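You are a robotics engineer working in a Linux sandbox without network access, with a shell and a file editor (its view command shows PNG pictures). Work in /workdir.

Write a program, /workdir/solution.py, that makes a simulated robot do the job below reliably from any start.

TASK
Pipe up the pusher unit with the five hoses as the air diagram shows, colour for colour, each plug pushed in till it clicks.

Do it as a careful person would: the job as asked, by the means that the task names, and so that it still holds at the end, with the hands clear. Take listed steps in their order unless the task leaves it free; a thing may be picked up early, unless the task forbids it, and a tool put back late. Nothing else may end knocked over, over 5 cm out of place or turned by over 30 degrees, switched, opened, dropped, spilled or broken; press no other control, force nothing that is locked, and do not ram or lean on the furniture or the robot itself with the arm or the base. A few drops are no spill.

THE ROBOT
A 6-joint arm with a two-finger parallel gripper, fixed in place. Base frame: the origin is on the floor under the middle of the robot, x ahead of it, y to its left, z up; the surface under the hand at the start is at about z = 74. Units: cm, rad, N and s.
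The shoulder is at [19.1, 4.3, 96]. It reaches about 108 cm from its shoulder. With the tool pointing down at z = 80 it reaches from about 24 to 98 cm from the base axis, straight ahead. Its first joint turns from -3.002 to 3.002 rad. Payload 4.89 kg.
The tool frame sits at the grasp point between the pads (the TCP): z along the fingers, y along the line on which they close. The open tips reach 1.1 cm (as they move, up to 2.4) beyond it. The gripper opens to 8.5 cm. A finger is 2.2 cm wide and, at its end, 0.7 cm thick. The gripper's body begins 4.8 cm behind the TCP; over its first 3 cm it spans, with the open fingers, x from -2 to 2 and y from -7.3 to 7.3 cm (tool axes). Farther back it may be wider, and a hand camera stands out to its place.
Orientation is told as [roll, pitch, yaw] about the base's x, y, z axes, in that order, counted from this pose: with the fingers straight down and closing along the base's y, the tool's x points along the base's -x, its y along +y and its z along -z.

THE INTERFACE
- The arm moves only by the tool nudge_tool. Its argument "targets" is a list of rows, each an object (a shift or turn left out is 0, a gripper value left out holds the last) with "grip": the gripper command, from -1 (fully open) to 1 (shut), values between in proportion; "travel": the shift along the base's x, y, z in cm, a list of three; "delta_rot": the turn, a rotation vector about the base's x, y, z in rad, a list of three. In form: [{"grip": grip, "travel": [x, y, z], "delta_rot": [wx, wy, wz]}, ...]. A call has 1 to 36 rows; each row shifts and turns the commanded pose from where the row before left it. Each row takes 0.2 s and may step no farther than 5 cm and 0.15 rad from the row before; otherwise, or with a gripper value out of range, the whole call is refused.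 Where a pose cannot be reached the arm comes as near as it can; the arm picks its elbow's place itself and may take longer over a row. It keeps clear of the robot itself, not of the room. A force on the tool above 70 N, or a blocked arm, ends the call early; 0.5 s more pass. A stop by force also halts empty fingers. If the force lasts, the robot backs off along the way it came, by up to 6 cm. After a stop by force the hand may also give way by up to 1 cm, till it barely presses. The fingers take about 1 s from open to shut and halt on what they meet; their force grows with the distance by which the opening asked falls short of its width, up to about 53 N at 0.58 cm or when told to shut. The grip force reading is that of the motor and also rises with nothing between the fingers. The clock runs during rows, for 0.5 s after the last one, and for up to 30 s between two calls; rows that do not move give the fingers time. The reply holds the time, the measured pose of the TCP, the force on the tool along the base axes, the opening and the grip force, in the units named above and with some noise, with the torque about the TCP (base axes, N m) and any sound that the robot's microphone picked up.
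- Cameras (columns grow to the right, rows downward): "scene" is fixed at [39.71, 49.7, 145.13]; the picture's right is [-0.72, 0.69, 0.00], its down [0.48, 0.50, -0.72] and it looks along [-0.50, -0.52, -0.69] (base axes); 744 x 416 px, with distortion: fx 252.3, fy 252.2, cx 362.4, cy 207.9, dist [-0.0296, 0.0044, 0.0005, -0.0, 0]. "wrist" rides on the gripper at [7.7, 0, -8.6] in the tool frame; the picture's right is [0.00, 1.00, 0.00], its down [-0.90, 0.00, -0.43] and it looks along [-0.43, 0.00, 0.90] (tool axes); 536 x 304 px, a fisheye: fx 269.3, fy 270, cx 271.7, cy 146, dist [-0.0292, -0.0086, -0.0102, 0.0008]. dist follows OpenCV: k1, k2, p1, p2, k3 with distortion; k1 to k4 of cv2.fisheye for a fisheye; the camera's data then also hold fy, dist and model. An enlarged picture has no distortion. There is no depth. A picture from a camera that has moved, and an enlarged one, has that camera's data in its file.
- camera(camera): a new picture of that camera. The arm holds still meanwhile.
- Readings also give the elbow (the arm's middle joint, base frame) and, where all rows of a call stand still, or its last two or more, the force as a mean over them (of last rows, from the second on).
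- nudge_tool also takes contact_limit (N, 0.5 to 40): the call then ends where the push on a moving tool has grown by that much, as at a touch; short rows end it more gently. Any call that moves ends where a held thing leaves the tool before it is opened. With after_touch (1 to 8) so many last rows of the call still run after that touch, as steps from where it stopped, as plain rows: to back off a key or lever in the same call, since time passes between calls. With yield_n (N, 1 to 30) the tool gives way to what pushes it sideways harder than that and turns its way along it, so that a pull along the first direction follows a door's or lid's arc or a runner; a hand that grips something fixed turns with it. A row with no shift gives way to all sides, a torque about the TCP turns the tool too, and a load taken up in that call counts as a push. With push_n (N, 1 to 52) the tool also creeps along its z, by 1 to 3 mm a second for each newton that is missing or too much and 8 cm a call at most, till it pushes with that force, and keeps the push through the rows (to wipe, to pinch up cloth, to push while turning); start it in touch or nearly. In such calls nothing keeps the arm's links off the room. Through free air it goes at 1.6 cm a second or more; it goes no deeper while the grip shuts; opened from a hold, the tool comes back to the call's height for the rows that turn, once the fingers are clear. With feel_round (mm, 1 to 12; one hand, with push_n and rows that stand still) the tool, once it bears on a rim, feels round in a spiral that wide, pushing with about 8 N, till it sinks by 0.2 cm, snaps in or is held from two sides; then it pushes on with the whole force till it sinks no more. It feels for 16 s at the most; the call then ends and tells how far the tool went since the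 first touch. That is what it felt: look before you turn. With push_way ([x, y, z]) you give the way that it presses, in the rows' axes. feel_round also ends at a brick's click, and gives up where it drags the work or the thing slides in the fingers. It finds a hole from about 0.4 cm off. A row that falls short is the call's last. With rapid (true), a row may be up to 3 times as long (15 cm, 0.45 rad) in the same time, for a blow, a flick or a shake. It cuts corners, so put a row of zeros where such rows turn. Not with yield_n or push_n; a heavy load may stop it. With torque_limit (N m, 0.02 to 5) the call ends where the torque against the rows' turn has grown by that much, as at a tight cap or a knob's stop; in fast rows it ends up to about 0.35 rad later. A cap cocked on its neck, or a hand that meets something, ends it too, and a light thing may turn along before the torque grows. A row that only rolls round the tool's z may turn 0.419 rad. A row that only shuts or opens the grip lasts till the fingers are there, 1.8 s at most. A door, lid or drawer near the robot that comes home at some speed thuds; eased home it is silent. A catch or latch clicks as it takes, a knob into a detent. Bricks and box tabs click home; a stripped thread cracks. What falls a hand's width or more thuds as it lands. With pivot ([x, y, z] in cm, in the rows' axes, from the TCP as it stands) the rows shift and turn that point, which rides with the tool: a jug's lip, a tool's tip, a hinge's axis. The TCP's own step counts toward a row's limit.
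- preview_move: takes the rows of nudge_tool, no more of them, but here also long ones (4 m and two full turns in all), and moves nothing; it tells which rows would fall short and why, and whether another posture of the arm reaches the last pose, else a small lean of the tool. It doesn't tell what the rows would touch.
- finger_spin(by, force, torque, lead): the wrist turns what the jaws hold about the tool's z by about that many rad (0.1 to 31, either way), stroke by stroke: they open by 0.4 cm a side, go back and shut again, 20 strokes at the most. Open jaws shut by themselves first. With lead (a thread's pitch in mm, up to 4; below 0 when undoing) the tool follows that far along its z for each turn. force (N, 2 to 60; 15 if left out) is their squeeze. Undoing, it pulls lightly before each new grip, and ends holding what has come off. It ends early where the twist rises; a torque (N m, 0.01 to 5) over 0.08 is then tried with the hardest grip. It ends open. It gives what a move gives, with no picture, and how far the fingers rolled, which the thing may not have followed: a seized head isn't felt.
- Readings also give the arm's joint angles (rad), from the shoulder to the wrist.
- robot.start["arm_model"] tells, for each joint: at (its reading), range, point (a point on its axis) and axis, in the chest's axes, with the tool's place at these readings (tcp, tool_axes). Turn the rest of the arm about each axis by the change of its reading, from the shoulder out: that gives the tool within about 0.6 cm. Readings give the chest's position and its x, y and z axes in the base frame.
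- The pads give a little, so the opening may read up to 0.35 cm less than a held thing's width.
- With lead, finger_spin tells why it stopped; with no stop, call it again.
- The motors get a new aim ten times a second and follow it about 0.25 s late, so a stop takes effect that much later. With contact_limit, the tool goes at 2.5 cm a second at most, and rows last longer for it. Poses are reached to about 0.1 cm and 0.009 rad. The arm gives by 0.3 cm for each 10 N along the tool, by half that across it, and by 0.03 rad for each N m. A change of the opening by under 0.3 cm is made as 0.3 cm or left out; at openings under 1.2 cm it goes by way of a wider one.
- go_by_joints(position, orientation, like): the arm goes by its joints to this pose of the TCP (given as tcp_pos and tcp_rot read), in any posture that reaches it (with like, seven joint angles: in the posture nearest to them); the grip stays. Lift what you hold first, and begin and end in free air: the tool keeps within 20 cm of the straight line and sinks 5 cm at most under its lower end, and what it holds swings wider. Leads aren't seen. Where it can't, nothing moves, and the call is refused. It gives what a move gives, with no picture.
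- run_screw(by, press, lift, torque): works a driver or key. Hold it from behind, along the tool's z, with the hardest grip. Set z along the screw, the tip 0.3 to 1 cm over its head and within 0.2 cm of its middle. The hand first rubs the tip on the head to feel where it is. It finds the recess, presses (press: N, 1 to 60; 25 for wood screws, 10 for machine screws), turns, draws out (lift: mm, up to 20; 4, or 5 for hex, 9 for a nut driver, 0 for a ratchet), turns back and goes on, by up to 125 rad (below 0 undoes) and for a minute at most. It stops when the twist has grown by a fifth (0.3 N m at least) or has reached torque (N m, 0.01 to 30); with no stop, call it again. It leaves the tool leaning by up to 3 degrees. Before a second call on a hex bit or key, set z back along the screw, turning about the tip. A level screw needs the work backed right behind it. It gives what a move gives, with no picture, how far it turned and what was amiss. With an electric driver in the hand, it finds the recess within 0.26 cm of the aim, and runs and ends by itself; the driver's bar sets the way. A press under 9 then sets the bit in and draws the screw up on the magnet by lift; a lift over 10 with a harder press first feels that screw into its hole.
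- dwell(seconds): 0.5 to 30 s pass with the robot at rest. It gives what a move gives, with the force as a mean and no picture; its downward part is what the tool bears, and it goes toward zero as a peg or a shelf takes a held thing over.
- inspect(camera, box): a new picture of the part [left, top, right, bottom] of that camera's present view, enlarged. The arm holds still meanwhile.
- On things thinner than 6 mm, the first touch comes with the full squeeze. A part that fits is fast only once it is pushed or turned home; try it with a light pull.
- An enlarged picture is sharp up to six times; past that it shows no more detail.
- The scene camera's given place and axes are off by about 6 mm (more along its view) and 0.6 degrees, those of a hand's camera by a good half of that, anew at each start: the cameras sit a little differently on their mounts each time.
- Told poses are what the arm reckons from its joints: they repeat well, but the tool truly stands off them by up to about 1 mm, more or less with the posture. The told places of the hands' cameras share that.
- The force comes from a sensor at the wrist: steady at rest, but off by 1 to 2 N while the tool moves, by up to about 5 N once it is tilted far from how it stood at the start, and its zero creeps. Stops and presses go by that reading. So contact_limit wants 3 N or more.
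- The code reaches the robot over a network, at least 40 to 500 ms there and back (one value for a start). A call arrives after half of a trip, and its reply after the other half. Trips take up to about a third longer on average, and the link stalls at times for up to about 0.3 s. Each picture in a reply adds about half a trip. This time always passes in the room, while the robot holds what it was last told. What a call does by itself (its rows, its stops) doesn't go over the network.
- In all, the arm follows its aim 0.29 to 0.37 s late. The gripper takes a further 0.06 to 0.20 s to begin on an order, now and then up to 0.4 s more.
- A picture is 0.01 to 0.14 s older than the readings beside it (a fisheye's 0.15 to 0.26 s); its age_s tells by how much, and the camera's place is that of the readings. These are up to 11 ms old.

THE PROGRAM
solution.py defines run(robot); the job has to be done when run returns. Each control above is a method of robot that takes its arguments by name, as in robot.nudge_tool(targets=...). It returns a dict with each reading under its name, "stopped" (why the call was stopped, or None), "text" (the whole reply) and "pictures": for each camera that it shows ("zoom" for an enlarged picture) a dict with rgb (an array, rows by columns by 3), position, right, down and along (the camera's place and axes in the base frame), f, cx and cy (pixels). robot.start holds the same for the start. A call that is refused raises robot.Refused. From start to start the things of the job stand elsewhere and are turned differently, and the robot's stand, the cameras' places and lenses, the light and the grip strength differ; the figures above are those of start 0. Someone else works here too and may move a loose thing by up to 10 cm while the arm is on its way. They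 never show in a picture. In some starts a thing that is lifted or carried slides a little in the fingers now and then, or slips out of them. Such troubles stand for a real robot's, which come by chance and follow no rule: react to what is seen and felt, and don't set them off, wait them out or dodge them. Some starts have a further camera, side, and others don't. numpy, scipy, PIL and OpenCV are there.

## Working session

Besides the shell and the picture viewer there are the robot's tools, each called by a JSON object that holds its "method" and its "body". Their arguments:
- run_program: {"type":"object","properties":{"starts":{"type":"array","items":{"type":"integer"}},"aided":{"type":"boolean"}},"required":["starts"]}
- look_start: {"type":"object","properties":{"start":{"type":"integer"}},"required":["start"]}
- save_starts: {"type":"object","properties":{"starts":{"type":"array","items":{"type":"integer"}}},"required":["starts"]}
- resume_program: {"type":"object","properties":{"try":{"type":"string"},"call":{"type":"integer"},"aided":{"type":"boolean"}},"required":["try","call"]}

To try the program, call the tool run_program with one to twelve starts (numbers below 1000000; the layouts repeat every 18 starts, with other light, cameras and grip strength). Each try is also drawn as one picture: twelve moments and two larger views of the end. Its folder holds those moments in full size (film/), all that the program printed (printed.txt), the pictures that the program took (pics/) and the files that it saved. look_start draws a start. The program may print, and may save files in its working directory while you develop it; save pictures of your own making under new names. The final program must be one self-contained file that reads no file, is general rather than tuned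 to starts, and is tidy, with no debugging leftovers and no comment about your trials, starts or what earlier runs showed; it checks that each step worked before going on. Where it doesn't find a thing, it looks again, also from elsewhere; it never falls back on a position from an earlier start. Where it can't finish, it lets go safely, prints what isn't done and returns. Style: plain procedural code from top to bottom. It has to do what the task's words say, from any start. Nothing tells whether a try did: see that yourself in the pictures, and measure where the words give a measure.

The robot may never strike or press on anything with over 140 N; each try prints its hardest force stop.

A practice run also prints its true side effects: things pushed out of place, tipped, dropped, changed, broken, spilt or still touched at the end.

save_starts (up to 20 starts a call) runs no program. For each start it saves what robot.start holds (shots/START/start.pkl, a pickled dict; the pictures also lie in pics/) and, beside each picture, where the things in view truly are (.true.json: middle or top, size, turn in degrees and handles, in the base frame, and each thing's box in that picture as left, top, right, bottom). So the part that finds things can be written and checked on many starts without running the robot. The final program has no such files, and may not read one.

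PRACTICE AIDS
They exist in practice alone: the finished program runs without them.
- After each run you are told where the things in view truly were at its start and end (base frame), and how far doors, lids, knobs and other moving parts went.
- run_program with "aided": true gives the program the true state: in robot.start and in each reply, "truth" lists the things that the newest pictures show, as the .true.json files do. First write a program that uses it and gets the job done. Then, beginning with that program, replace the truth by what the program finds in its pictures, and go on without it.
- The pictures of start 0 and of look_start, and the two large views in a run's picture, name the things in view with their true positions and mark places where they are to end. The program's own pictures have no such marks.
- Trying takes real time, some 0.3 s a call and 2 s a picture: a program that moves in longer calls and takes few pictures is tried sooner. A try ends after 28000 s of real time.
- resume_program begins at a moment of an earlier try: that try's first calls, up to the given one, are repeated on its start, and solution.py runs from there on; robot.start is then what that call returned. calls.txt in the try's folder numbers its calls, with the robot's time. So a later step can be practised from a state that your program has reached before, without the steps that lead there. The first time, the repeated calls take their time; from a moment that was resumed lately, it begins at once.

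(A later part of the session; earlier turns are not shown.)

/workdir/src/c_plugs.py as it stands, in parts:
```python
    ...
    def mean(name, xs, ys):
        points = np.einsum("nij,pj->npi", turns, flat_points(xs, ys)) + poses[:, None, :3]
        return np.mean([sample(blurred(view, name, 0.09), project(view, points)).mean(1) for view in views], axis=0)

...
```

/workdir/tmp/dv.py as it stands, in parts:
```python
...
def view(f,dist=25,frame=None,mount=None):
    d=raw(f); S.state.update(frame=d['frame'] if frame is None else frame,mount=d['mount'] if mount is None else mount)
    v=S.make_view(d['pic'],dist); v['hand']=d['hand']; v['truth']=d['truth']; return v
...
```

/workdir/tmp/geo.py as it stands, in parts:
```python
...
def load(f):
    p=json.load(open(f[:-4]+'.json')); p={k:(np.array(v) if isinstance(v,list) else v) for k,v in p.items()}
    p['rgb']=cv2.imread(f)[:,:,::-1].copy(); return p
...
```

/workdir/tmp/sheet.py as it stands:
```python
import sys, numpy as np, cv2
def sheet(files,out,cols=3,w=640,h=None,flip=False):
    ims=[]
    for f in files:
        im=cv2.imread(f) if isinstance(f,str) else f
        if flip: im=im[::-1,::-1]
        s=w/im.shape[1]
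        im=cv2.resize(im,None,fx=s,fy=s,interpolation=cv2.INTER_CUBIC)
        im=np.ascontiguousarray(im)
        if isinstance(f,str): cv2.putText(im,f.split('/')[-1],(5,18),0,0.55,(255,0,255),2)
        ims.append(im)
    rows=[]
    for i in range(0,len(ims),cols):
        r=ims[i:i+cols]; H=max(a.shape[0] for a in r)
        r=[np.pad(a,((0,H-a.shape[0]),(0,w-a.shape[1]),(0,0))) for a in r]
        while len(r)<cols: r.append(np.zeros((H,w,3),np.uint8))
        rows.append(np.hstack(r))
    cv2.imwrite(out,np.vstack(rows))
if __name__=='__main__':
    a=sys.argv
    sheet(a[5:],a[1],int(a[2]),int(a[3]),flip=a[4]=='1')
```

View /workdir/tmp/s.png

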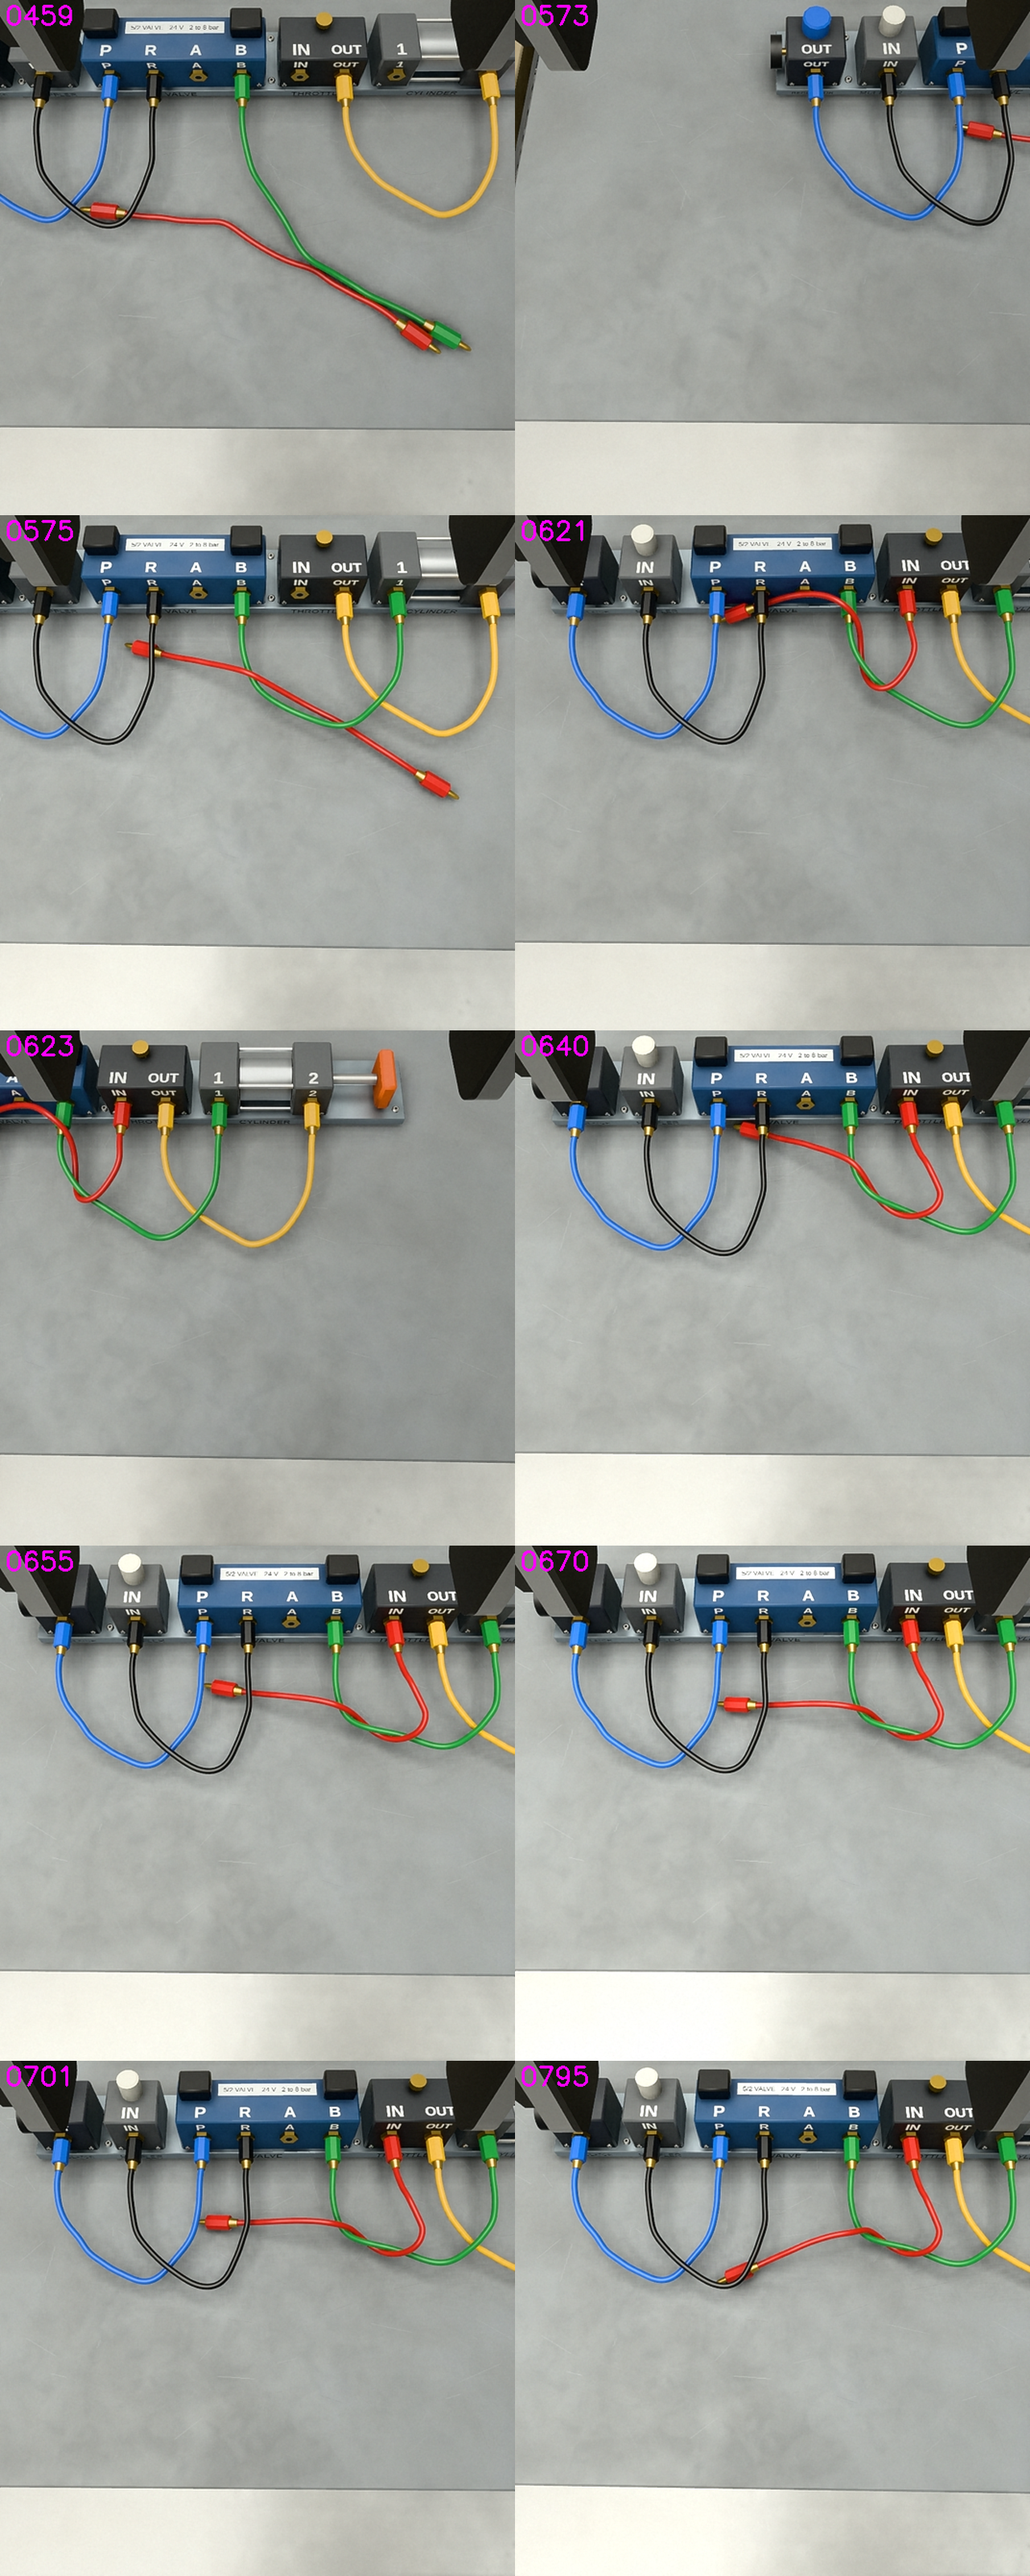

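```bash
cd /workdir; awk -F'[][ ]' '$2>=325' runs/018_start127/log.txt | grep -aE 'NEXT|free end|close|SHIFT|SETB|snap|option' | cut -c1-170 | head -90
```

```text
[331 459s]   option green [-13.44, -23.07, 0.74, 0.0, 0.01, -1.46] 0.59 shown 0.96 False 2.4 7.82
[331 459s]   option green [-17.4, 10.1, 0.74, 0.0, -0.11, 1.77] 0.51 shown 0.98 False 2.4 8.35
[331 459s]   option yellow [-2.63, -7.32, 0.74, 0.0, -0.18, 0.83] 0.67 shown 1.0 False 2.8 14.95
[331 459s] NEXT green port 8 side -1 tries 0
[335 466s] close green [-13.25, -23.27, 0.74, -0.03, 0.01, -1.46] clutter [0.47, 0.45] [0.0, 0.0] []
[376 515s]    heard: snap
[384 526s]   free end [] trace [-23.1, 7.6] 0.91 []
[386 530s]   free end [] trace [-23.1, 7.6] 0.91 []
[388 533s]   free end [] trace [-23.1, 7.7] 0.93 []
[388 533s] NEXT green port 5 side 1 tries 0
[390 536s] SHIFT green [-19.299, -0.493, 2.55, 0.0, 0.0, -1.12] to [-16.944, 1.439, 3.0, 0.0, 0.0, -1.279]
[403 561s]   free end [] trace [-19.8, 9.5] 0.91 []
[405 564s]   free end [] trace [-19.9, 9.5] 0.91 []
[407 567s]   free end [] trace [-19.7, 9.5] 0.91 []
[407 567s] NEXT green port 5 side 1 tries 0
[409 571s] SHIFT green [-17.189, 0.906, 2.55, 0.0, 0.0, -1.28] to [-20.811, -2.593, 3.0, 0.0, 0.0, -1.012]
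[422 595s]   free end [] trace [-25.1, 5.4] 0.91 []
[424 599s]   free end [] trace [-25.1, 5.3] 0.91 []
[426 602s]   free end [] trace [-25.9, 5.0] 0.91 []
[426 602s] NEXT green port 5 side 1 tries 0
[428 605s] SHIFT green [-21.112, -2.631, 2.55, 0.0, 0.0, -1.04] to [-23.095, -5.796, 3.0, 0.0, 0.0, -0.844]
[441 629s]   free end [] trace [-29.1, 1.3] 0.93 []
[443 632s]   free end [] trace [-29.1, 1.3] 0.93 []
[445 635s]   free end [] trace [-29.7, 0.9] 0.94 []
[445 635s] NEXT green port 5 side 1 tries 0
[447 638s] SHIFT green [-23.279, -5.397, 2.55, 0.0, 0.0, -0.8] to [-19.701, -0.512, 3.0, 0.0, 0.0, -1.113]
[465 671s]   option yellow [-12.39, 4.72, 0.74, 0.0, -0.01, 1.33] 0.54 shown 0.98 False 0 17.82
[465 671s] NEXT yellow port 7 side 1 tries 0
[473 685s]   option yellow [-12.4, 4.71, 0.74, 0.0, -0.12, 1.37] 0.56 shown 0.98 False 0 22.2
[473 685s] NEXT yellow port 7 side 1 tries 1
[475 689s] SHIFT yellow [-16.874, -12.455, 2.55, 0.0, 0.0, 1.367] to [-20.969, -6.98, 3.0, 0.0, 0.0, 1.483]
[492 721s]   option yellow [-22.12, -22.12, 0.74, 0.0, -0.43, -1.61] 0.92 shown 1.0 False 0 2.42
[492 721s]   option yellow [-15.56, 10.63, 0.74, 0.0, 0.18, 1.14] 0.69 shown 1.0 False 0 13.17
[492 721s] NEXT yellow port 9 side -1 tries 0
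[496 728s] close yellow [-22.06, -22.33, 0.68, -0.1, 0.01, -1.57] clutter [0.0, 0.0] [0.0, 0.0] []
[528 766s]    heard: snap
[538 780s]   free end [] trace [-22.1, -0.1] 1.0 []
[540 783s]   free end [] trace [-22.1, -0.1] 1.0 []
[542 786s]   free end [] trace [-21.9, -0.0] 1.0 []
[542 786s] NEXT yellow port 7 side 1 tries 0
[544 790s] SHIFT yellow [-16.239, -13.865, 2.55, 0.0, 0.0, -1.12] to [-18.043, -16.15, 3.0, 0.0, 0.0, -0.916]
[557 814s]   free end [] trace [-24.5, -2.8] 1.0 []
[559 817s]   free end [] trace [-24.5, -2.8] 1.0 []
[561 820s]   free end [] trace [-24.3, -2.7] 1.0 []
[561 820s] NEXT yellow port 7 side 1 tries 0
[563 824s] SHIFT yellow [-20.936, -11.009, 2.55, 0.0, 0.0, -1.12] to [-17.633, -7.946, 3.0, 0.0, 0.0, -1.35]
[576 849s]   free end [] trace [-30.0, 0.7] 0.9 []
[578 852s]   free end [] trace [-30.0, 0.7] 0.9 []
[580 856s]   free end [] trace [-30.6, 0.2] 0.91 []
[580 856s] NEXT green port 5 side 1 tries 1
[582 858s] SHIFT green [-21.602, -6.986, 2.55, 0.0, 0.0, -0.48] to [-18.315, -2.247, 3.0, 0.0, 0.0, -0.816]
[595 882s]   free end [] trace [-24.1, 6.1] 0.9 []
[597 885s]   free end [] trace [-24.1, 6.1] 0.9 []
[599 888s]   free end [] trace [-24.8, 5.8] 0.91 []
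[599 888s] NEXT green port 5 side 1 tries 1
[601 891s] SHIFT green [-12.281, -12.817, 2.55, 0.0, 0.0, -0.32] to [-11.675, -11.226, 3.0, 0.0, 0.0, -0.585]
[614 914s]   free end [] trace [-26.9, 5.0] 0.9 []
[616 918s]   free end [] trace [-26.9, 5.0] 0.91 []
[618 921s]   free end [([-26.1, 4.4, 0.2, 2.1], np.float64(0.82))] trace [-26.7, 5.1] 0.9 []
[618 921s] NEXT green port 5 side 1 tries 1
[622 926s] close green [-25.94, 4.57, 0.66, -0.03, -0.01, 2.2] clutter [0.0, 0.0] [0.0, 0.0] []
[657 967s]    heard: snap
[667 981s]   free end [] trace [-19.0, 2.4] 0.99 []
[669 984s]   free end [] trace [-19.0, 2.4] 0.99 []
[671 988s]   free end [([-5.8, -43.3, -0.4, -3.5], np.float64(0.47)), ([-1.3, -43.2, -0.0, -0.0], np.float64(0.37)), ([-0.8, 5.9, 0.2, 0.4], np.float64(0.36))] trace [-19
[671 988s] NEXT yellow port 7 side 1 tries 0
[673 991s] SHIFT yellow [-11.165, -15.752, 2.55, 0.0, 0.0, -1.28] to [-14.226, -18.924, 3.0, 0.0, 0.0, -0.815]
[686 1016s]   free end [([-11.4, 0.8, -0.1, 1.4], np.float64(1.18))] trace [-11.2, 2.2] 0.96 []
[686 1016s] NEXT yellow port 7 side 1 tries 0
[688 1018s] SHIFT yellow [-13.615, -15.714, 2.55, 0.0, 0.0, -1.377] to [-17.042, -22.594, 3.0, 0.0, 0.0, -0.671]
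[701 1043s]   free end [([-33.5, -18.6, 0.2, 2.9], np.float64(1.19))] trace [-34.7, -18.2] 0.99 []
[701 1043s] NEXT yellow port 7 side 1 tries 0
[705 1048s] close yellow [-33.65, -18.74, -0.41, 0.01, 0.27, 2.89] clutter [0.0, 0.0] [0.0, 0.0] []
[707 1051s] SHIFT yellow [-27.526, -20.052, 2.55, 0.0, 0.0, -0.169] to [-20.561, -7.509, 3.0, 0.0, 0.0, -0.838]
[722 1078s]   free end [] trace [-25.1, -2.7] 1.0 []
[724 1081s]   free end [] trace [-25.1, -2.7] 1.0 []
[726 1084s]   free end [([-1.3, 5.6, -0.2, 0.4], np.float64(0.39)), ([-1.0, -43.2, -0.1, 0.2], np.float64(0.35))] trace [-25.0, -2.6] 1.0 []
[726 1084s] NEXT yellow port 7 side 1 tries 1
[728 1087s] SHIFT yellow [-20.745, -10.541, 2.55, 0.0, 0.0, -1.04] to [-22.707, -13.118, 3.0, 0.0, 0.0, -0.876]
[741 1111s]   free end [] trace [-28.7, -6.3] 1.0 []
[743 1115s]   free end [] trace [-28.7, -6.3] 1.0 []
[745 1118s]   free end [([-0.5, 6.2, 0.4, 1.0], np.float64(0.44)), ([-0.8, -46.1, -0.0, -1.8], np.float64(0.39))] trace [-28.7, -6.2] 1.0 []
[745 1118s] NEXT yellow port 7 side 1 tries 0
[747 1121s] SHIFT yellow [-22.772, -12.985, 2.55, 0.0, 0.0, -0.8] to [-18.68, -8.39, 3.0, 0.0, 0.0, -1.11]
[760 1145s]   free end [([-22.1, -1.5, 0.2, 1.8], np.float64(0.62))] trace [-22.1, -0.6] 1.0 []
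[762 1149s]   free end [([-22.1, -1.5, 0.2, 1.8], np.float64(0.62))] trace [-22.1, -0.6] 1.0 []
[764 1152s]   free end [([-22.1, -1.5, 0.2, 1.8], np.float64(0.62)), ([-1.1, 5.5, -0.1, 0.4], np.float64(0.38)), ([-1.4, -43.2, 0.1, 0.1], np.float64(0.33))] trace [-22.6
[764 1152s] NEXT yellow port 7 side 1 tries 1
[766 1155s] SHIFT yellow [-19.348, -9.156, 2.55, 0.0, 0.0, -1.2] to [-24.535, -16.794, 3.0, 0.0, 0.0, -0.73]
[779 1181s]   free end [([-30.8, -11.2, 0.1, 2.5], np.float64(0.68))] trace [-31.6, -10.4] 1.0 []
```

```bash
cd /workdir; sed -n 1,200p src/a_base.py
```

```text
"""Pipe up the pusher unit: read the air diagram and click each hose's plugs into their ports.

Lengths are in cm, angles in rad. A pose is [x, y, z, roll, pitch, yaw]. Once the unit is found,
poses are in its frame: x into the ports (their faces are at x = 0), y to the left along the unit,
z up from the bench. A plug's x runs toward its stem; the hand's x runs away from its camera.
"""
from collections import Counter
from itertools import islice, product

import cv2
import numpy as np
from scipy.optimize import least_squares
from scipy.spatial.transform import Rotation

COLOURS = ("blue", "black", "red", "green", "yellow")
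BENCH_Z = 74.0

# The unit: its ports from left to right, as in the diagram.
PORT_NAMES = ("regulator OUT", "muffler IN", "valve P", "valve R", "valve A", "valve B",
              "throttle IN", "throttle OUT", "cylinder 1", "cylinder 2")
PORT_Y = np.array([29.7, 22.2, 15.2, 10.7, 6.2, 1.7, -4.3, -8.8, -14.3, -23.8])
PORT_Z, TOP_Z = 4.5, 7.5
PORTS = np.column_stack([np.zeros(10), PORT_Y, np.full(10, PORT_Z)])
HEX_RADIUS, RING_RADIUS = 0.95, 0.42

# A plug: (x, radius) outlines of its brass stem, octagonal body and brass ferrule.
STEM = ((1.05, 0.3), (1.6, 0.285), (2.05, 0.22), (2.35, 0.09))
BODY = ((-1.55, 0.7), (-1.43, 0.8), (0.93, 0.8), (1.05, 0.7))
FERRULE = ((-2.35, 0.4), (-1.55, 0.5))
TIP_X, SEATED_X, PLUG_WIDTH = 2.35, -1.08, 1.48
TUBE_WIDTH, TUBE_LENGTH = 0.6, 29.0
LOOP_X = -15.5  # a fitted hose stands out from the unit this far

# The hand: where a held plug's middle lies from the TCP, and the camera's place and tilt.
HOLD = np.array([0.45, 0.0, -1.8])
CAMERA = np.array([-7.7, 0.0, 8.6])
FULL_OPENING, GRASP_OPENING, TUBE_OPENING, RELEASE_OPENING = 8.5, 2.2, 1.5, 2.5
CARRY_Z, WAIT_X = 6.6, -4.0  # a carried plug clears those that are home, and waits in front of its port
GIVE = 0.03  # cm for each N across the tool

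# The arm: its first joint's place, the wrist's offset from it and height over the TCP, the last joint's range.
FIRST_JOINT, ARM_OFFSET, WRIST_HEIGHT, WRIST_RANGE = np.array([6.0, 0.0, 0.0]), 13.35, 24.2, 2.98

MOST_ATTEMPTS, MOST_TROUBLES = 70, 16

# What is known so far: the last reading, the unit's frame and first picture, the camera's correction, the bench's
# edge, the wiring, the plugs that are home, where and how often things went wrong, and the way a held plug came.
state = {}


class Setback(Exception):
    """A step did not work out; the hand is to let go and look again."""


# ---------------------------------------------------------------- poses

def rotation(pose):
    return Rotation.from_euler("xyz", pose[3:]).as_matrix()


def place(pose, points):
    """Points given in the frame of pose, in the frame that pose is given in."""
    return np.asarray(points, float) @ rotation(pose).T + pose[:3]


def make_pose(position, matrix):
    return np.r_[position, Rotation.from_matrix(matrix).as_euler("xyz")]


def compose(outer, inner):
    return make_pose(place(outer, inner[:3]), rotation(outer) @ rotation(inner))


def invert(pose):
    return make_pose(-rotation(pose).T @ pose[:3], rotation(pose).T)


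def wrap(angle):
    return (angle + np.pi) % (2 * np.pi) - np.pi


def cheapest(choices):
    """Of several (cost, thing) pairs, the thing with the lowest cost."""
    return min(choices, key=lambda choice: choice[0])[1]


# ---------------------------------------------------------------- moving

def hand_pose():
    """The measured pose of the hand; its yaw counts on past half a turn, as the wrist does."""
    reading = state["reading"]
    pose = compose(invert(state["frame"]), np.r_[reading["tcp_pos"], reading["tcp_rot"]])
    joints = reading["joint angles"]
    wound = joints[0] - joints[-1] - state["frame"][5]
    pose[5] = wound + wrap(pose[5] - wound)
    return pose


def force():
    reading = state["reading"]
    return np.array(reading.get("mean force", reading["contact_force"])) @ rotation(state["frame"])


def send(rows, **options):
    """Run rows of nudge_tool; tells whether they ran to their end."""
    for first in range(0, len(rows), 36):
        state["reading"] = state["robot"].nudge_tool(targets=rows[first:first + 36], **options)
        state["heard"] += str(state["reading"].get("heard", ""))
        if state["reading"]["stopped"]:
            return False
    return True


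def rows_between(start, end, step, turn_step=0.13):
    change = end - start
    count = int(np.ceil(max(np.linalg.norm(change[:3]) / step, np.abs(change[3:]).sum() / turn_step, 1)))
    to_base = rotation(state["frame"])
    rows = []
    for k in range(count):
        turn = rotation(start + change * (k + 1) / count) @ rotation(start + change * k / count).T
        rows.append({"travel": (to_base @ change[:3] / count).tolist(),
                     "delta_rot": (to_base @ Rotation.from_matrix(turn).as_rotvec()).tolist()})
    return rows


def still(count):
    return [{"travel": [0.0, 0.0, 0.0]} for _ in range(count)]


def grip_value(opening):
    return float(np.clip(1 - 2 * opening / FULL_OPENING, -1, 1))


def move(*poses, step=4.0, opening=None, settle=0, **options):
    """Go through the poses in straight lines; tells whether nothing stopped the hand."""
    rows, start = [], hand_pose()
    for pose in poses:
        rows += rows_between(start, np.asarray(pose, float), step)
        start = np.asarray(pose, float)
    if opening is not None:
        rows[0]["grip"] = grip_value(opening)
    return send(rows + still(settle), **options)


def in_reach(*poses):
    """Whether the arm could go through these poses."""
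    way = [hand_pose(), *poses]
    rows = [row for start, end in zip(way, way[1:]) for row in rows_between(start, end, 15, 0.4)]
    return "would fall short" not in state["robot"].preview_move(targets=rows)


def shift(travel, step=4.0, settle=0, **options):
    return move(hand_pose() + np.r_[travel, 0, 0, 0], step=step, settle=settle, **options)


def move_exactly(pose, point=(0, 0, 0), within=0.06):
    """Repeat a short move till a point of the hand stands where the pose puts it."""
    for _ in range(4):
        if not move(pose, step=1.5, settle=2):
            return False
        if np.linalg.norm(place(hand_pose(), point) - place(pose, point)) < within:
            return True
    return np.linalg.norm(place(hand_pose(), point) - place(pose, point)) < 0.3


def set_opening(opening):
    send([{"grip": grip_value(opening)}])


def travel_to(pose, clear_z, **options):
    """Rise to clear_z, cross over and come down to the pose."""
    here, pose = hand_pose(), np.asarray(pose, float)
    way = [np.r_[end[:2], clear_z, end[3:]] for end in (here, pose) if end[2] < clear_z - 0.2]
    if not move(*way, pose, **options):
        raise Setback("the hand was stopped on its way")


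# ---------------------------------------------------------------- pictures

def colour_maps(rgb, plug_px):
    """How much each pixel looks like each hose colour (about 0 to 1); yellow covers brass too."""
    image = cv2.GaussianBlur(rgb.astype(np.float32), (0, 0), 0.8)
    top, bottom = image.max(2), image.min(2)
    grey = (top - bottom < 0.25 * top) & (top > 60) & (top < 250)
    if grey.sum() > 500:
        cast = np.median(image[grey] / image[grey].mean(1, keepdims=True), axis=0)
        image = image / cast
    r, g, b = cv2.split(image)
    scale = 0.5 * (image.max(2) + 25)
    maps = {"yellow": np.minimum(r - b, 1.6 * (g - b)) / scale,
            "red": (r - g - np.maximum(g - b, 0)) / scale,
            "green": 1.4 * (g - np.maximum(r, b)) / scale,
            "blue": (b - r - 2 * np.maximum(g - b, 0)) / scale}
    maps = {name: np.maximum(values, 0) for name, values in maps.items()}
    value = image.max(2)
    size = 2 * int(1.3 * plug_px) + 1
    around = cv2.morphologyEx(cv2.blur(value, (3, 3)), cv2.MORPH_CLOSE, np.ones((size, size), np.uint8))
    coloured = np.clip(2 * np.max(list(maps.values()), axis=0) - 0.8, 0, 1)
    dark = np.clip((0.75 - value / (around + 1)) / 0.4, 0, 1.3)
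    gleam = cv2.getStructuringElement(cv2.MORPH_ELLIPSE, (2 * int(0.3 * plug_px) + 1,) * 2)
```

```bash
cd /workdir; sed -n 200,332p src/a_base.py; python - <<'E'
import sys; sys.path.insert(0,'tmp')
from dv import *
ims=[]
for k,c in ((384,'green'),(538,'yellow')):
    v=view(f'runs/018_start127/v{k:04d}.pkl',54)
    ims.append(np.ascontiguousarray(v['rgb'][::-1,::-1,::-1]))
    for name in (c,'yellow'):
        ims.append(cv2.cvtColor((np.clip(v['maps'][name],0,2)*127).astype(np.uint8)[::-1,::-1],cv2.COLOR_GRAY2BGR))
    print(v['rgb'].shape)
sheet(ims,'tmp/s.png',3,520)
E
```

```text
    gleam = cv2.getStructuringElement(cv2.MORPH_ELLIPSE, (2 * int(0.3 * plug_px) + 1,) * 2)
    maps["black"] = cv2.morphologyEx(dark * (1 - coloured), cv2.MORPH_CLOSE, gleam) * (1 - coloured)
    return maps


def told_camera(picture):
    u, _, vt = np.linalg.svd(np.column_stack([picture["right"], picture["down"], picture["along"]]))
    return np.asarray(picture["position"], float), u @ vt


def aim_view(view, mount, frame):
    """Put the view's camera where the mount's correction says, in the given frame."""
    position, axes = view["told"]
    to_frame = rotation(frame).T
    view["position"] = to_frame @ (position + axes @ mount[:3] - frame[:3])
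    view["axes"] = to_frame @ axes @ rotation(mount)
    return view


def make_view(picture, distance):
    """A picture with its camera and colour maps, for things about that far away."""
    view = {"told": told_camera(picture), "rgb": picture["rgb"],
            "f": np.array([picture["f"], picture.get("fy", picture["f"])]),
            "centre": np.array([picture["cx"], picture["cy"]]),
            "fisheye": picture["dist"] if picture.get("model") == "fisheye" else None,
            "px_per_cm": picture["f"] / distance,
            "maps": colour_maps(picture["rgb"], picture["f"] * PLUG_WIDTH / distance)}
    return aim_view(view, state["mount"], state["frame"])


def project(view, points):
    local = (np.asarray(points, float) - view["position"]) @ view["axes"]
    if view["fisheye"] is None:
        flat = local[..., :2] / np.maximum(local[..., 2:], 1e-3)
    else:
        radius = np.linalg.norm(local[..., :2], axis=-1, keepdims=True) + 1e-9
        angle = np.arctan2(radius, local[..., 2:])
        flat = local[..., :2] / radius * angle * np.polyval(np.r_[view["fisheye"][::-1], 1], angle ** 2)
    return flat * view["f"] + view["centre"]


def sample(image, pixels):
    """The image at an array of pixel positions; 0 outside it."""
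    flat = pixels.reshape(-1, 2).astype(np.float32)
    padded = np.pad(flat, ((0, -len(flat) % 1024), (0, 0))).reshape(-1, 1024, 2)
    values = cv2.remap(image, padded, None, cv2.INTER_LINEAR)
    return values.reshape(-1, *image.shape[2:])[:len(flat)].reshape(pixels.shape[:-1] + image.shape[2:])


def level_grid(x_range, y_range, z, cell):
    x, y = np.meshgrid(np.arange(*x_range, cell), np.arange(*y_range, cell), indexing="ij")
    return np.stack([x, y, np.full_like(x, z)], axis=-1)


def wide_view(distance):
    return make_view(state["robot"].camera(camera="wrist")["pictures"]["wrist"], distance)


def zoom_view(target, span):
    """An enlarged wrist picture that spans about so many cm round the target."""
    hand, lens = hand_pose(), dict(state["lens"])
    lens["position"], lens["axes"] = place(hand, lens["position"]), rotation(hand) @ lens["axes"]
    distance = np.linalg.norm(target - lens["position"])
    size = np.array(lens["rgb"].shape[1::-1])
    side = int(np.clip(lens["f"][0] * span / distance, 90, size.min()))
    corner = np.clip(project(lens, target) - side / 2, 0, size - side).astype(int)
    box = [int(v) for v in np.r_[corner, corner + side]]
    view = make_view(state["robot"].inspect(camera="wrist", box=box)["pictures"]["zoom"], distance)
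    view["hand"] = hand
    return view


def pose_to_see(target, distance, slant, angles=(0, 0, 0)):
    """The hand's pose with the target that far from the camera, slant ahead of the fingers' way."""
    ahead = CAMERA + distance * np.array([np.sin(slant), 0, -np.cos(slant)])
    return np.r_[target - rotation(np.r_[0, 0, 0, angles]) @ ahead, angles]


# ---------------------------------------------------------------- fitting outlines to pictures

def find_edges(image, pixels, normals, reach):
    """Along each outward normal: how far off the image falls most steeply, and how clearly."""
    steps = np.arange(-reach - 2, reach + 2.01, 0.5)
    along = np.column_stack([-normals[:, 1], normals[:, 0]])
    line = pixels[:, None] + steps[:, None] * normals[:, None]
    profile = np.mean([sample(image, line + side * along[:, None]) for side in (-1.5, 0, 1.5)], axis=0)
    fall = profile[:, :-6] - profile[:, 6:]
    offsets = steps[3:-3]
    best = np.argmax(fall * (1 - 0.4 * (offsets / reach) ** 2), axis=1)
    near = np.abs(offsets - offsets[best][:, None]) <= 2
    peak = fall[np.arange(len(best)), best]
    weights = near * np.maximum(fall - 0.5 * peak[:, None], 0) + 1e-9
    inside = np.all((pixels > 3) & (pixels < np.array(image.shape[::-1]) - 4), axis=1)
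    return (weights * offsets).sum(1) / weights.sum(1), np.clip((peak - 0.08) / 0.25, 0, 1) * inside


def fit_outline(views, outline, pose, spread, reaches, prior=None):
    """Move the pose till the model's outline lies on the edges in all views.

    spread says how far each part of the pose may stray from the prior; reaches are the search
    widths in cm, pass by pass. Gives the pose and the share of the outline that found its edge.
    """
    prior = np.r_[pose if prior is None else prior, 0]
    spread = np.r_[spread, 1.0]
    fit = np.r_[pose, 0]  # the last value is how many pixels blur adds to every shape
    for reach in reaches:
        found = []
        for view in views:
            px_per_cm = view["f"][0] / np.linalg.norm(fit[:3] - view["position"])
            for colour, points, normals in outline(view, fit[:6]):
                pixels = project(view, place(fit[:6], points))
                offsets, clear = find_edges(view["maps"][colour], pixels, normals, max(reach * px_per_cm, 2.5))
                found.append((view, points, normals, pixels + offsets[:, None] * normals, clear))
        clear = np.concatenate([item[4] for item in found])

        def misses(values):
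            return np.concatenate([((project(v, place(values[:6], p)) - seen) * n).sum(1) + values[6]
                                   for v, p, n, seen, _ in found])

        tolerance = max(0.3 * reach * px_per_cm, 1.0)
        for _ in range(5):
            miss = misses(fit)
            slopes = np.column_stack([(misses(fit + 1e-4 * unit) - miss) / 1e-4 for unit in np.eye(7)])
            weights = 0.2 * clear / (1 + (miss / tolerance) ** 2) ** 2 / tolerance ** 2
            fit = fit - np.linalg.solve(slopes.T @ (weights[:, None] * slopes) + np.diag(spread ** -2),
                                        slopes.T @ (weights * miss) + (fit - prior) / spread ** 2)
    return fit[:6], float(np.mean((np.abs(misses(fit)) < 2) * (clear > 0.3)))


def best_fit(fits):
    """Of several (pose, merit) pairs, the one with the highest merit."""
    return max(fits, key=lambda fit: fit[1])

(536, 536, 3)
(536, 536, 3)
```

View /workdir/tmp/s.png

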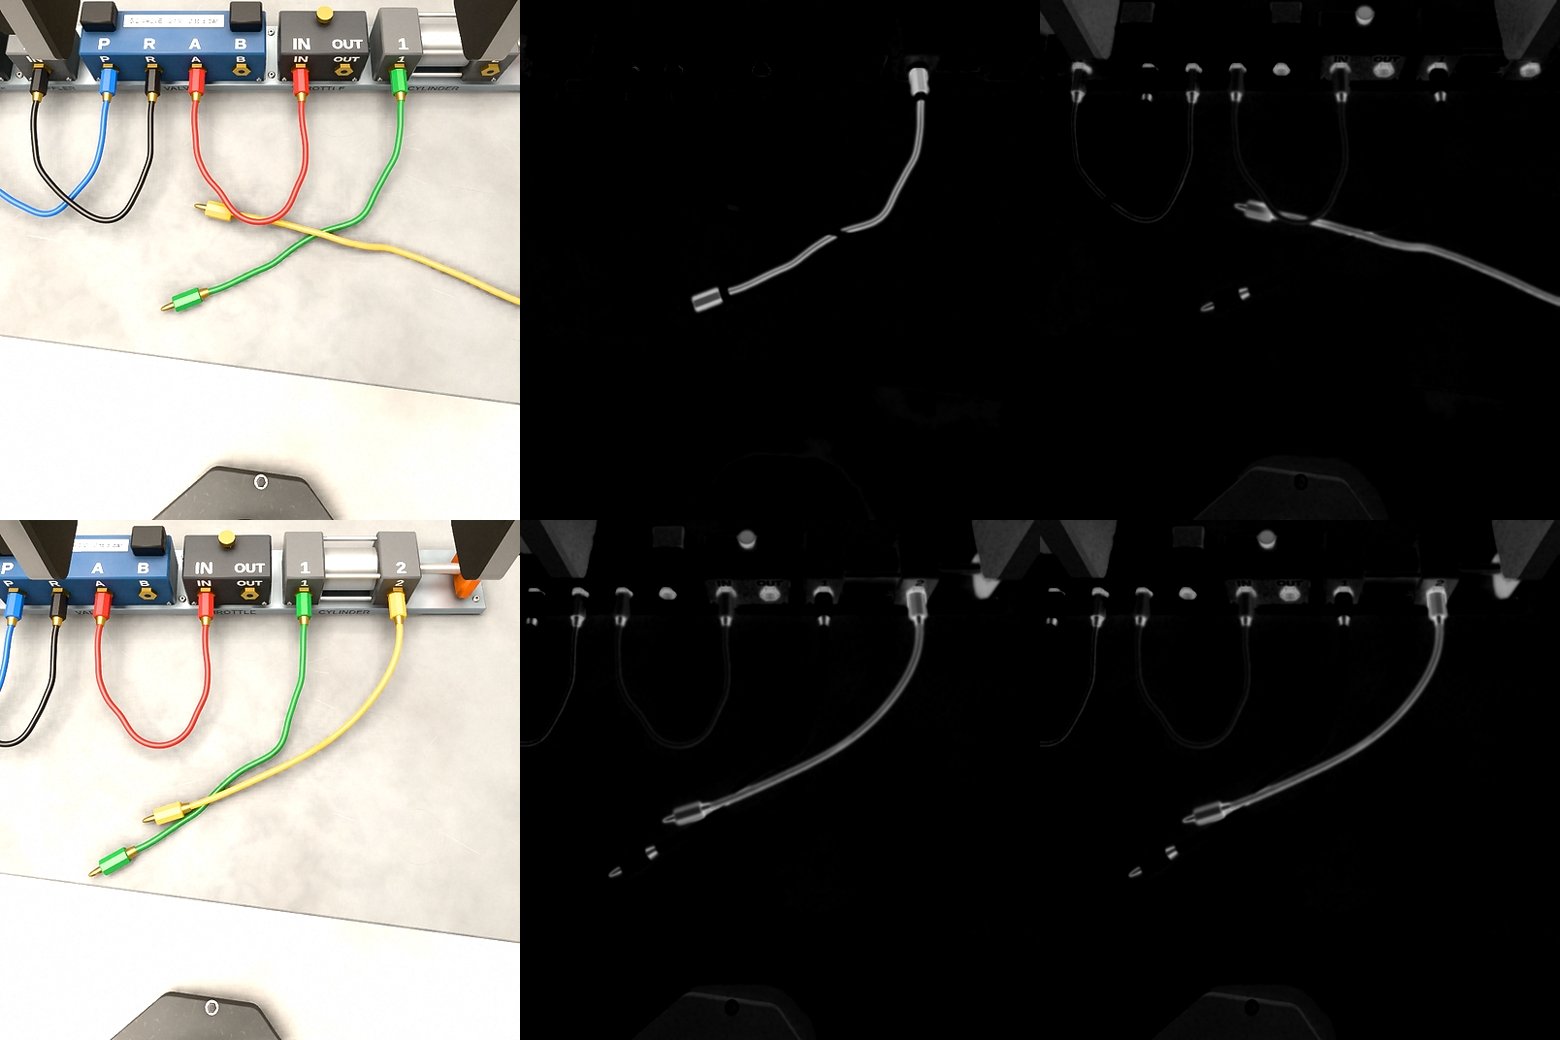

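{"method": "save_starts", "body": {"starts": [1000,1001,1002,1003,1004,1005,1006,1007,1008,1009,1010,1011,1012,1013,1014,1015,1016,1017,1018,1019]}}

```text
shots/1000: start.pkl, pics/000_scene.true.json, pics/000_wrist.true.json
shots/1001: start.pkl, pics/000_scene.true.json, pics/000_wrist.true.json
shots/1002: start.pkl, pics/000_scene.true.json, pics/000_wrist.true.json
shots/1003: start.pkl, pics/000_scene.true.json, pics/000_wrist.true.json
shots/1004: start.pkl, pics/000_scene.true.json, pics/000_wrist.true.json
shots/1005: start.pkl, pics/000_scene.true.json, pics/000_wrist.true.json
shots/1006: start.pkl, pics/000_scene.true.json, pics/000_wrist.true.json
shots/1007: start.pkl, pics/000_scene.true.json, pics/000_wrist.true.json
shots/1008: start.pkl, pics/000_scene.true.json, pics/000_wrist.true.json
shots/1009: start.pkl, pics/000_scene.true.json, pics/000_wrist.true.json
shots/1010: start.pkl, pics/000_scene.true.json, pics/000_wrist.true.json
shots/1011: start.pkl, pics/000_scene.true.json, pics/000_wrist.true.json
shots/1012: start.pkl, pics/000_scene.true.json, pics/000_wrist.true.json
shots/1013: start.pkl, pics/000_scene.true.json, pics/000_wrist.true.json
shots/1014: start.pkl, pics/000_scene.true.json, pics/000_wrist.true.json
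shots/1015: start.pkl, pics/000_scene.true.json, pics/000_wrist.true.json
shots/1016: start.pkl, pics/000_scene.true.json, pics/000_wrist.true.json
shots/1017: start.pkl, pics/000_scene.true.json, pics/000_wrist.true.json
shots/1018: start.pkl, pics/000_scene.true.json, pics/000_wrist.true.json
shots/1019: start.pkl, pics/000_scene.true.json, pics/000_wrist.true.json
```

```bash
cd /workdir; ls shots | tr '\n' ' '; ls shots/0 shots/0/pics; ls runs | tr '\n' ' '; df -h . | tail -1; nproc
```

```text
0 1 10 1000 1001 1002 1003 1004 1005 1006 1007 1008 1009 1010 1011 1012 1013 1014 1015 1016 1017 1018 1019 11 12 13 14 15 16 17 2 3 4 5 6 7 8 9 shots/0:
pics
start.pkl

shots/0/pics:
000_scene.json
000_scene.png
000_scene.true.json
000_wrist.json
000_wrist.png
000_wrist.true.json
002_start1 003_start0 004_start0 005_start0 006_start0 006_start1 006_start2 006_start3 006_start4 006_start5 006_start6 006_start7 006_start8 007_start10 007_start8 008_start0 009_start0 009_start1 009_start2 010_start1 010_start3 010_start4 010_start5 010_start6 010_start7 011_start1 012_start1 012_start10 012_start11 012_start12 012_start8 012_start9 013_start13 013_start14 013_start15 013_start16 013_start17 013_start18 013_start20 014_start14 015_start14 016_start109 016_start111 016_start112 016_start113 016_start114 016_start115 016_start116 016_start117 016_start118 016_start119 016_start120 016_start121 017_start116 017_start117 017_start8 017_start9 018_start122 018_start123 018_start124 018_start125 018_start126 018_start127 018_start128 018_start134 018_start135 018_start141 018_start152 018_start160 /dev/vda        252G  6.0G   76G   8% /
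2
```

{"method": "save_starts", "body": {"starts": [1020,1021,1022,1023,1024,1025,1026,1027,1028,1029,1030,1031,1032,1033,1034,1035,1036,1037,1038,1039]}}

```text
shots/1020: start.pkl, pics/000_scene.true.json, pics/000_wrist.true.json
shots/1021: start.pkl, pics/000_scene.true.json, pics/000_wrist.true.json
shots/1022: start.pkl, pics/000_scene.true.json, pics/000_wrist.true.json
shots/1023: start.pkl, pics/000_scene.true.json, pics/000_wrist.true.json
shots/1024: start.pkl, pics/000_scene.true.json, pics/000_wrist.true.json
shots/1025: start.pkl, pics/000_scene.true.json, pics/000_wrist.true.json
shots/1026: start.pkl, pics/000_scene.true.json, pics/000_wrist.true.json
shots/1027: start.pkl, pics/000_scene.true.json, pics/000_wrist.true.json
shots/1028: start.pkl, pics/000_scene.true.json, pics/000_wrist.true.json
shots/1029: start.pkl, pics/000_scene.true.json, pics/000_wrist.true.json
shots/1030: start.pkl, pics/000_scene.true.json, pics/000_wrist.true.json
shots/1031: start.pkl, pics/000_scene.true.json, pics/000_wrist.true.json
shots/1032: start.pkl, pics/000_scene.true.json, pics/000_wrist.true.json
shots/1033: start.pkl, pics/000_scene.true.json, pics/000_wrist.true.json
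shots/1034: start.pkl, pics/000_scene.true.json, pics/000_wrist.true.json
shots/1035: start.pkl, pics/000_scene.true.json, pics/000_wrist.true.json
shots/1036: start.pkl, pics/000_scene.true.json, pics/000_wrist.true.json
shots/1037: start.pkl, pics/000_scene.true.json, pics/000_wrist.true.json
shots/1038: start.pkl, pics/000_scene.true.json, pics/000_wrist.true.json
shots/1039: start.pkl, pics/000_scene.true.json, pics/000_wrist.true.json
```

{"method": "save_starts", "body": {"starts": [1040,1041,1042,1043,1044,1045,1046,1047,1048,1049,1050,1051,1052,1053,1054,1055,1056,1057,1058,1059]}}

```text
shots/1040: start.pkl, pics/000_scene.true.json, pics/000_wrist.true.json
shots/1041: start.pkl, pics/000_scene.true.json, pics/000_wrist.true.json
shots/1042: start.pkl, pics/000_scene.true.json, pics/000_wrist.true.json
shots/1043: start.pkl, pics/000_scene.true.json, pics/000_wrist.true.json
shots/1044: start.pkl, pics/000_scene.true.json, pics/000_wrist.true.json
shots/1045: start.pkl, pics/000_scene.true.json, pics/000_wrist.true.json
shots/1046: start.pkl, pics/000_scene.true.json, pics/000_wrist.true.json
shots/1047: start.pkl, pics/000_scene.true.json, pics/000_wrist.true.json
shots/1048: start.pkl, pics/000_scene.true.json, pics/000_wrist.true.json
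shots/1049: start.pkl, pics/000_scene.true.json, pics/000_wrist.true.json
shots/1050: start.pkl, pics/000_scene.true.json, pics/000_wrist.true.json
shots/1051: start.pkl, pics/000_scene.true.json, pics/000_wrist.true.json
shots/1052: start.pkl, pics/000_scene.true.json, pics/000_wrist.true.json
shots/1053: start.pkl, pics/000_scene.true.json, pics/000_wrist.true.json
shots/1054: start.pkl, pics/000_scene.true.json, pics/000_wrist.true.json
shots/1055: start.pkl, pics/000_scene.true.json, pics/000_wrist.true.json
shots/1056: start.pkl, pics/000_scene.true.json, pics/000_wrist.true.json
shots/1057: start.pkl, pics/000_scene.true.json, pics/000_wrist.true.json
shots/1058: start.pkl, pics/000_scene.true.json, pics/000_wrist.true.json
shots/1059: start.pkl, pics/000_scene.true.json, pics/000_wrist.true.json
```

{"method": "save_starts", "body": {"starts": [1060,1061,1062,1063,1064,1065,1066,1067,1068,1069,1070,1071,1072,1073,1074,1075,1076,1077,1078,127]}}

```text
shots/1060: start.pkl, pics/000_scene.true.json, pics/000_wrist.true.json
shots/1061: start.pkl, pics/000_scene.true.json, pics/000_wrist.true.json
shots/1062: start.pkl, pics/000_scene.true.json, pics/000_wrist.true.json
shots/1063: start.pkl, pics/000_scene.true.json, pics/000_wrist.true.json
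shots/1064: start.pkl, pics/000_scene.true.json, pics/000_wrist.true.json
shots/1065: start.pkl, pics/000_scene.true.json, pics/000_wrist.true.json
shots/1066: start.pkl, pics/000_scene.true.json, pics/000_wrist.true.json
shots/1067: start.pkl, pics/000_scene.true.json, pics/000_wrist.true.json
shots/1068: start.pkl, pics/000_scene.true.json, pics/000_wrist.true.json
shots/1069: start.pkl, pics/000_scene.true.json, pics/000_wrist.true.json
shots/1070: start.pkl, pics/000_scene.true.json, pics/000_wrist.true.json
shots/1071: start.pkl, pics/000_scene.true.json, pics/000_wrist.true.json
shots/1072: start.pkl, pics/000_scene.true.json, pics/000_wrist.true.json
shots/1073: start.pkl, pics/000_scene.true.json, pics/000_wrist.true.json
shots/1074: start.pkl, pics/000_scene.true.json, pics/000_wrist.true.json
shots/1075: start.pkl, pics/000_scene.true.json, pics/000_wrist.true.json
shots/1076: start.pkl, pics/000_scene.true.json, pics/000_wrist.true.json
shots/1077: start.pkl, pics/000_scene.true.json, pics/000_wrist.true.json
shots/1078: start.pkl, pics/000_scene.true.json, pics/000_wrist.true.json
shots/127: start.pkl, pics/000_scene.true.json, pics/000_wrist.true.json
```

```bash
cd /workdir; python - <<'E'
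import sys; sys.path.insert(0,'tmp')
from dv import *
rows=[]
for d in sorted(os.listdir('shots'),key=int):
    if d=='': continue
    s=pickle.load(open(f'shots/{d}/start.pkl','rb'))
    im=s['pictures']['wrist']['rgb'].astype(np.float32)
    mid=im[60:280,120:420]
    med=np.median(mid.reshape(-1,3),0)
    g=im.mean(2); lap=cv2.Laplacian(g,cv2.CV_32F)
    noise=np.median(np.abs(lap[60:280,120:420]))
    sharp=np.percentile(np.abs(cv2.Laplacian(cv2.GaussianBlur(g,(0,0),0.7),cv2.CV_32F)),99.5)/np.percentile(np.abs(cv2.Laplacian(cv2.GaussianBlur(g,(0,0),2),cv2.CV_32F)),99.5)
    rows.append((int(d),med.mean(),med[0]/med[2],med[1]/np.sqrt(med[0]*med[2]),noise,sharp,(mid.max(2)>=254).mean(),im.shape[1]))
R=np.array(rows)
for k,n in enumerate(['bright','r/b','g','noise','sharp','clip','w'],1):
    o=np.argsort(R[:,k]); print(n,[(int(R[i,0]),round(float(R[i,k]),2)) for i in np.r_[o[:5],o[-7:]]], 'median',np.median(R[:,k]).round(2))
print(R[R[:,0]==127])
pick=[int(R[i,0]) for i in np.r_[np.argsort(R[:,1])[:4],np.argsort(-R[:,1])[:6],np.argsort(R[:,2])[:2],np.argsort(-R[:,2])[:2],np.argsort(R[:,5])[:2]]]
ims=[]
for p in pick:
    im=cv2.imread(f'shots/{p}/pics/000_wrist.png'); cv2.putText(im,str(p),(5,30),0,1,(255,0,255),2); ims.append(im)
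sheet(ims,'tmp/s.png',4,380)
E
```

```text
bright [(1049, 130.67), (1065, 139.67), (1070, 139.67), (1008, 140.0), (1043, 140.33), (17, 191.0), (1042, 191.0), (1066, 198.0), (1071, 205.67), (1015, 208.67), (127, 209.33), (2, 228.67)] median 164.33
r/b [(1077, 0.8), (1000, 0.84), (11, 0.86), (1076, 0.86), (2, 0.87), (8, 1.08), (1042, 1.08), (1013, 1.08), (9, 1.09), (127, 1.1), (1050, 1.1), (1029, 1.11)] median 0.99
g [(1076, 0.96), (1057, 0.96), (1047, 0.97), (11, 0.97), (1, 0.97), (1045, 1.03), (1014, 1.03), (1001, 1.03), (1072, 1.03), (1020, 1.03), (1071, 1.04), (8, 1.04)] median 1.0
noise [(1020, 1.33), (1075, 1.67), (1071, 1.67), (1015, 1.67), (7, 1.67), (1038, 5.33), (1002, 5.67), (1009, 5.67), (1063, 5.67), (1004, 6.0), (1077, 6.0), (1011, 6.33)] median 3.0
sharp [(1050, 2.66), (1065, 2.78), (1008, 2.8), (1053, 2.85), (1042, 2.85), (3, 5.74), (1052, 5.74), (1048, 5.76), (1009, 5.83), (11, 5.83), (1047, 5.91), (1022, 6.02)] median 4.43
clip [(7, 0.0), (15, 0.0), (13, 0.0), (9, 0.0), (1008, 0.0), (1024, 0.14), (1075, 0.15), (1071, 0.17), (1042, 0.17), (127, 0.2), (1015, 0.28), (2, 0.33)] median 0.0
w [(0, 536.0), (1, 536.0), (2, 536.0), (3, 536.0), (4, 536.0), (1072, 536.0), (1073, 536.0), (1074, 536.0), (1075, 536.0), (1076, 536.0), (1077, 536.0), (1078, 536.0)] median 536.0
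[[127.    209.333   1.095   1.013   2.667   5.623   0.198 536.   ]]
```

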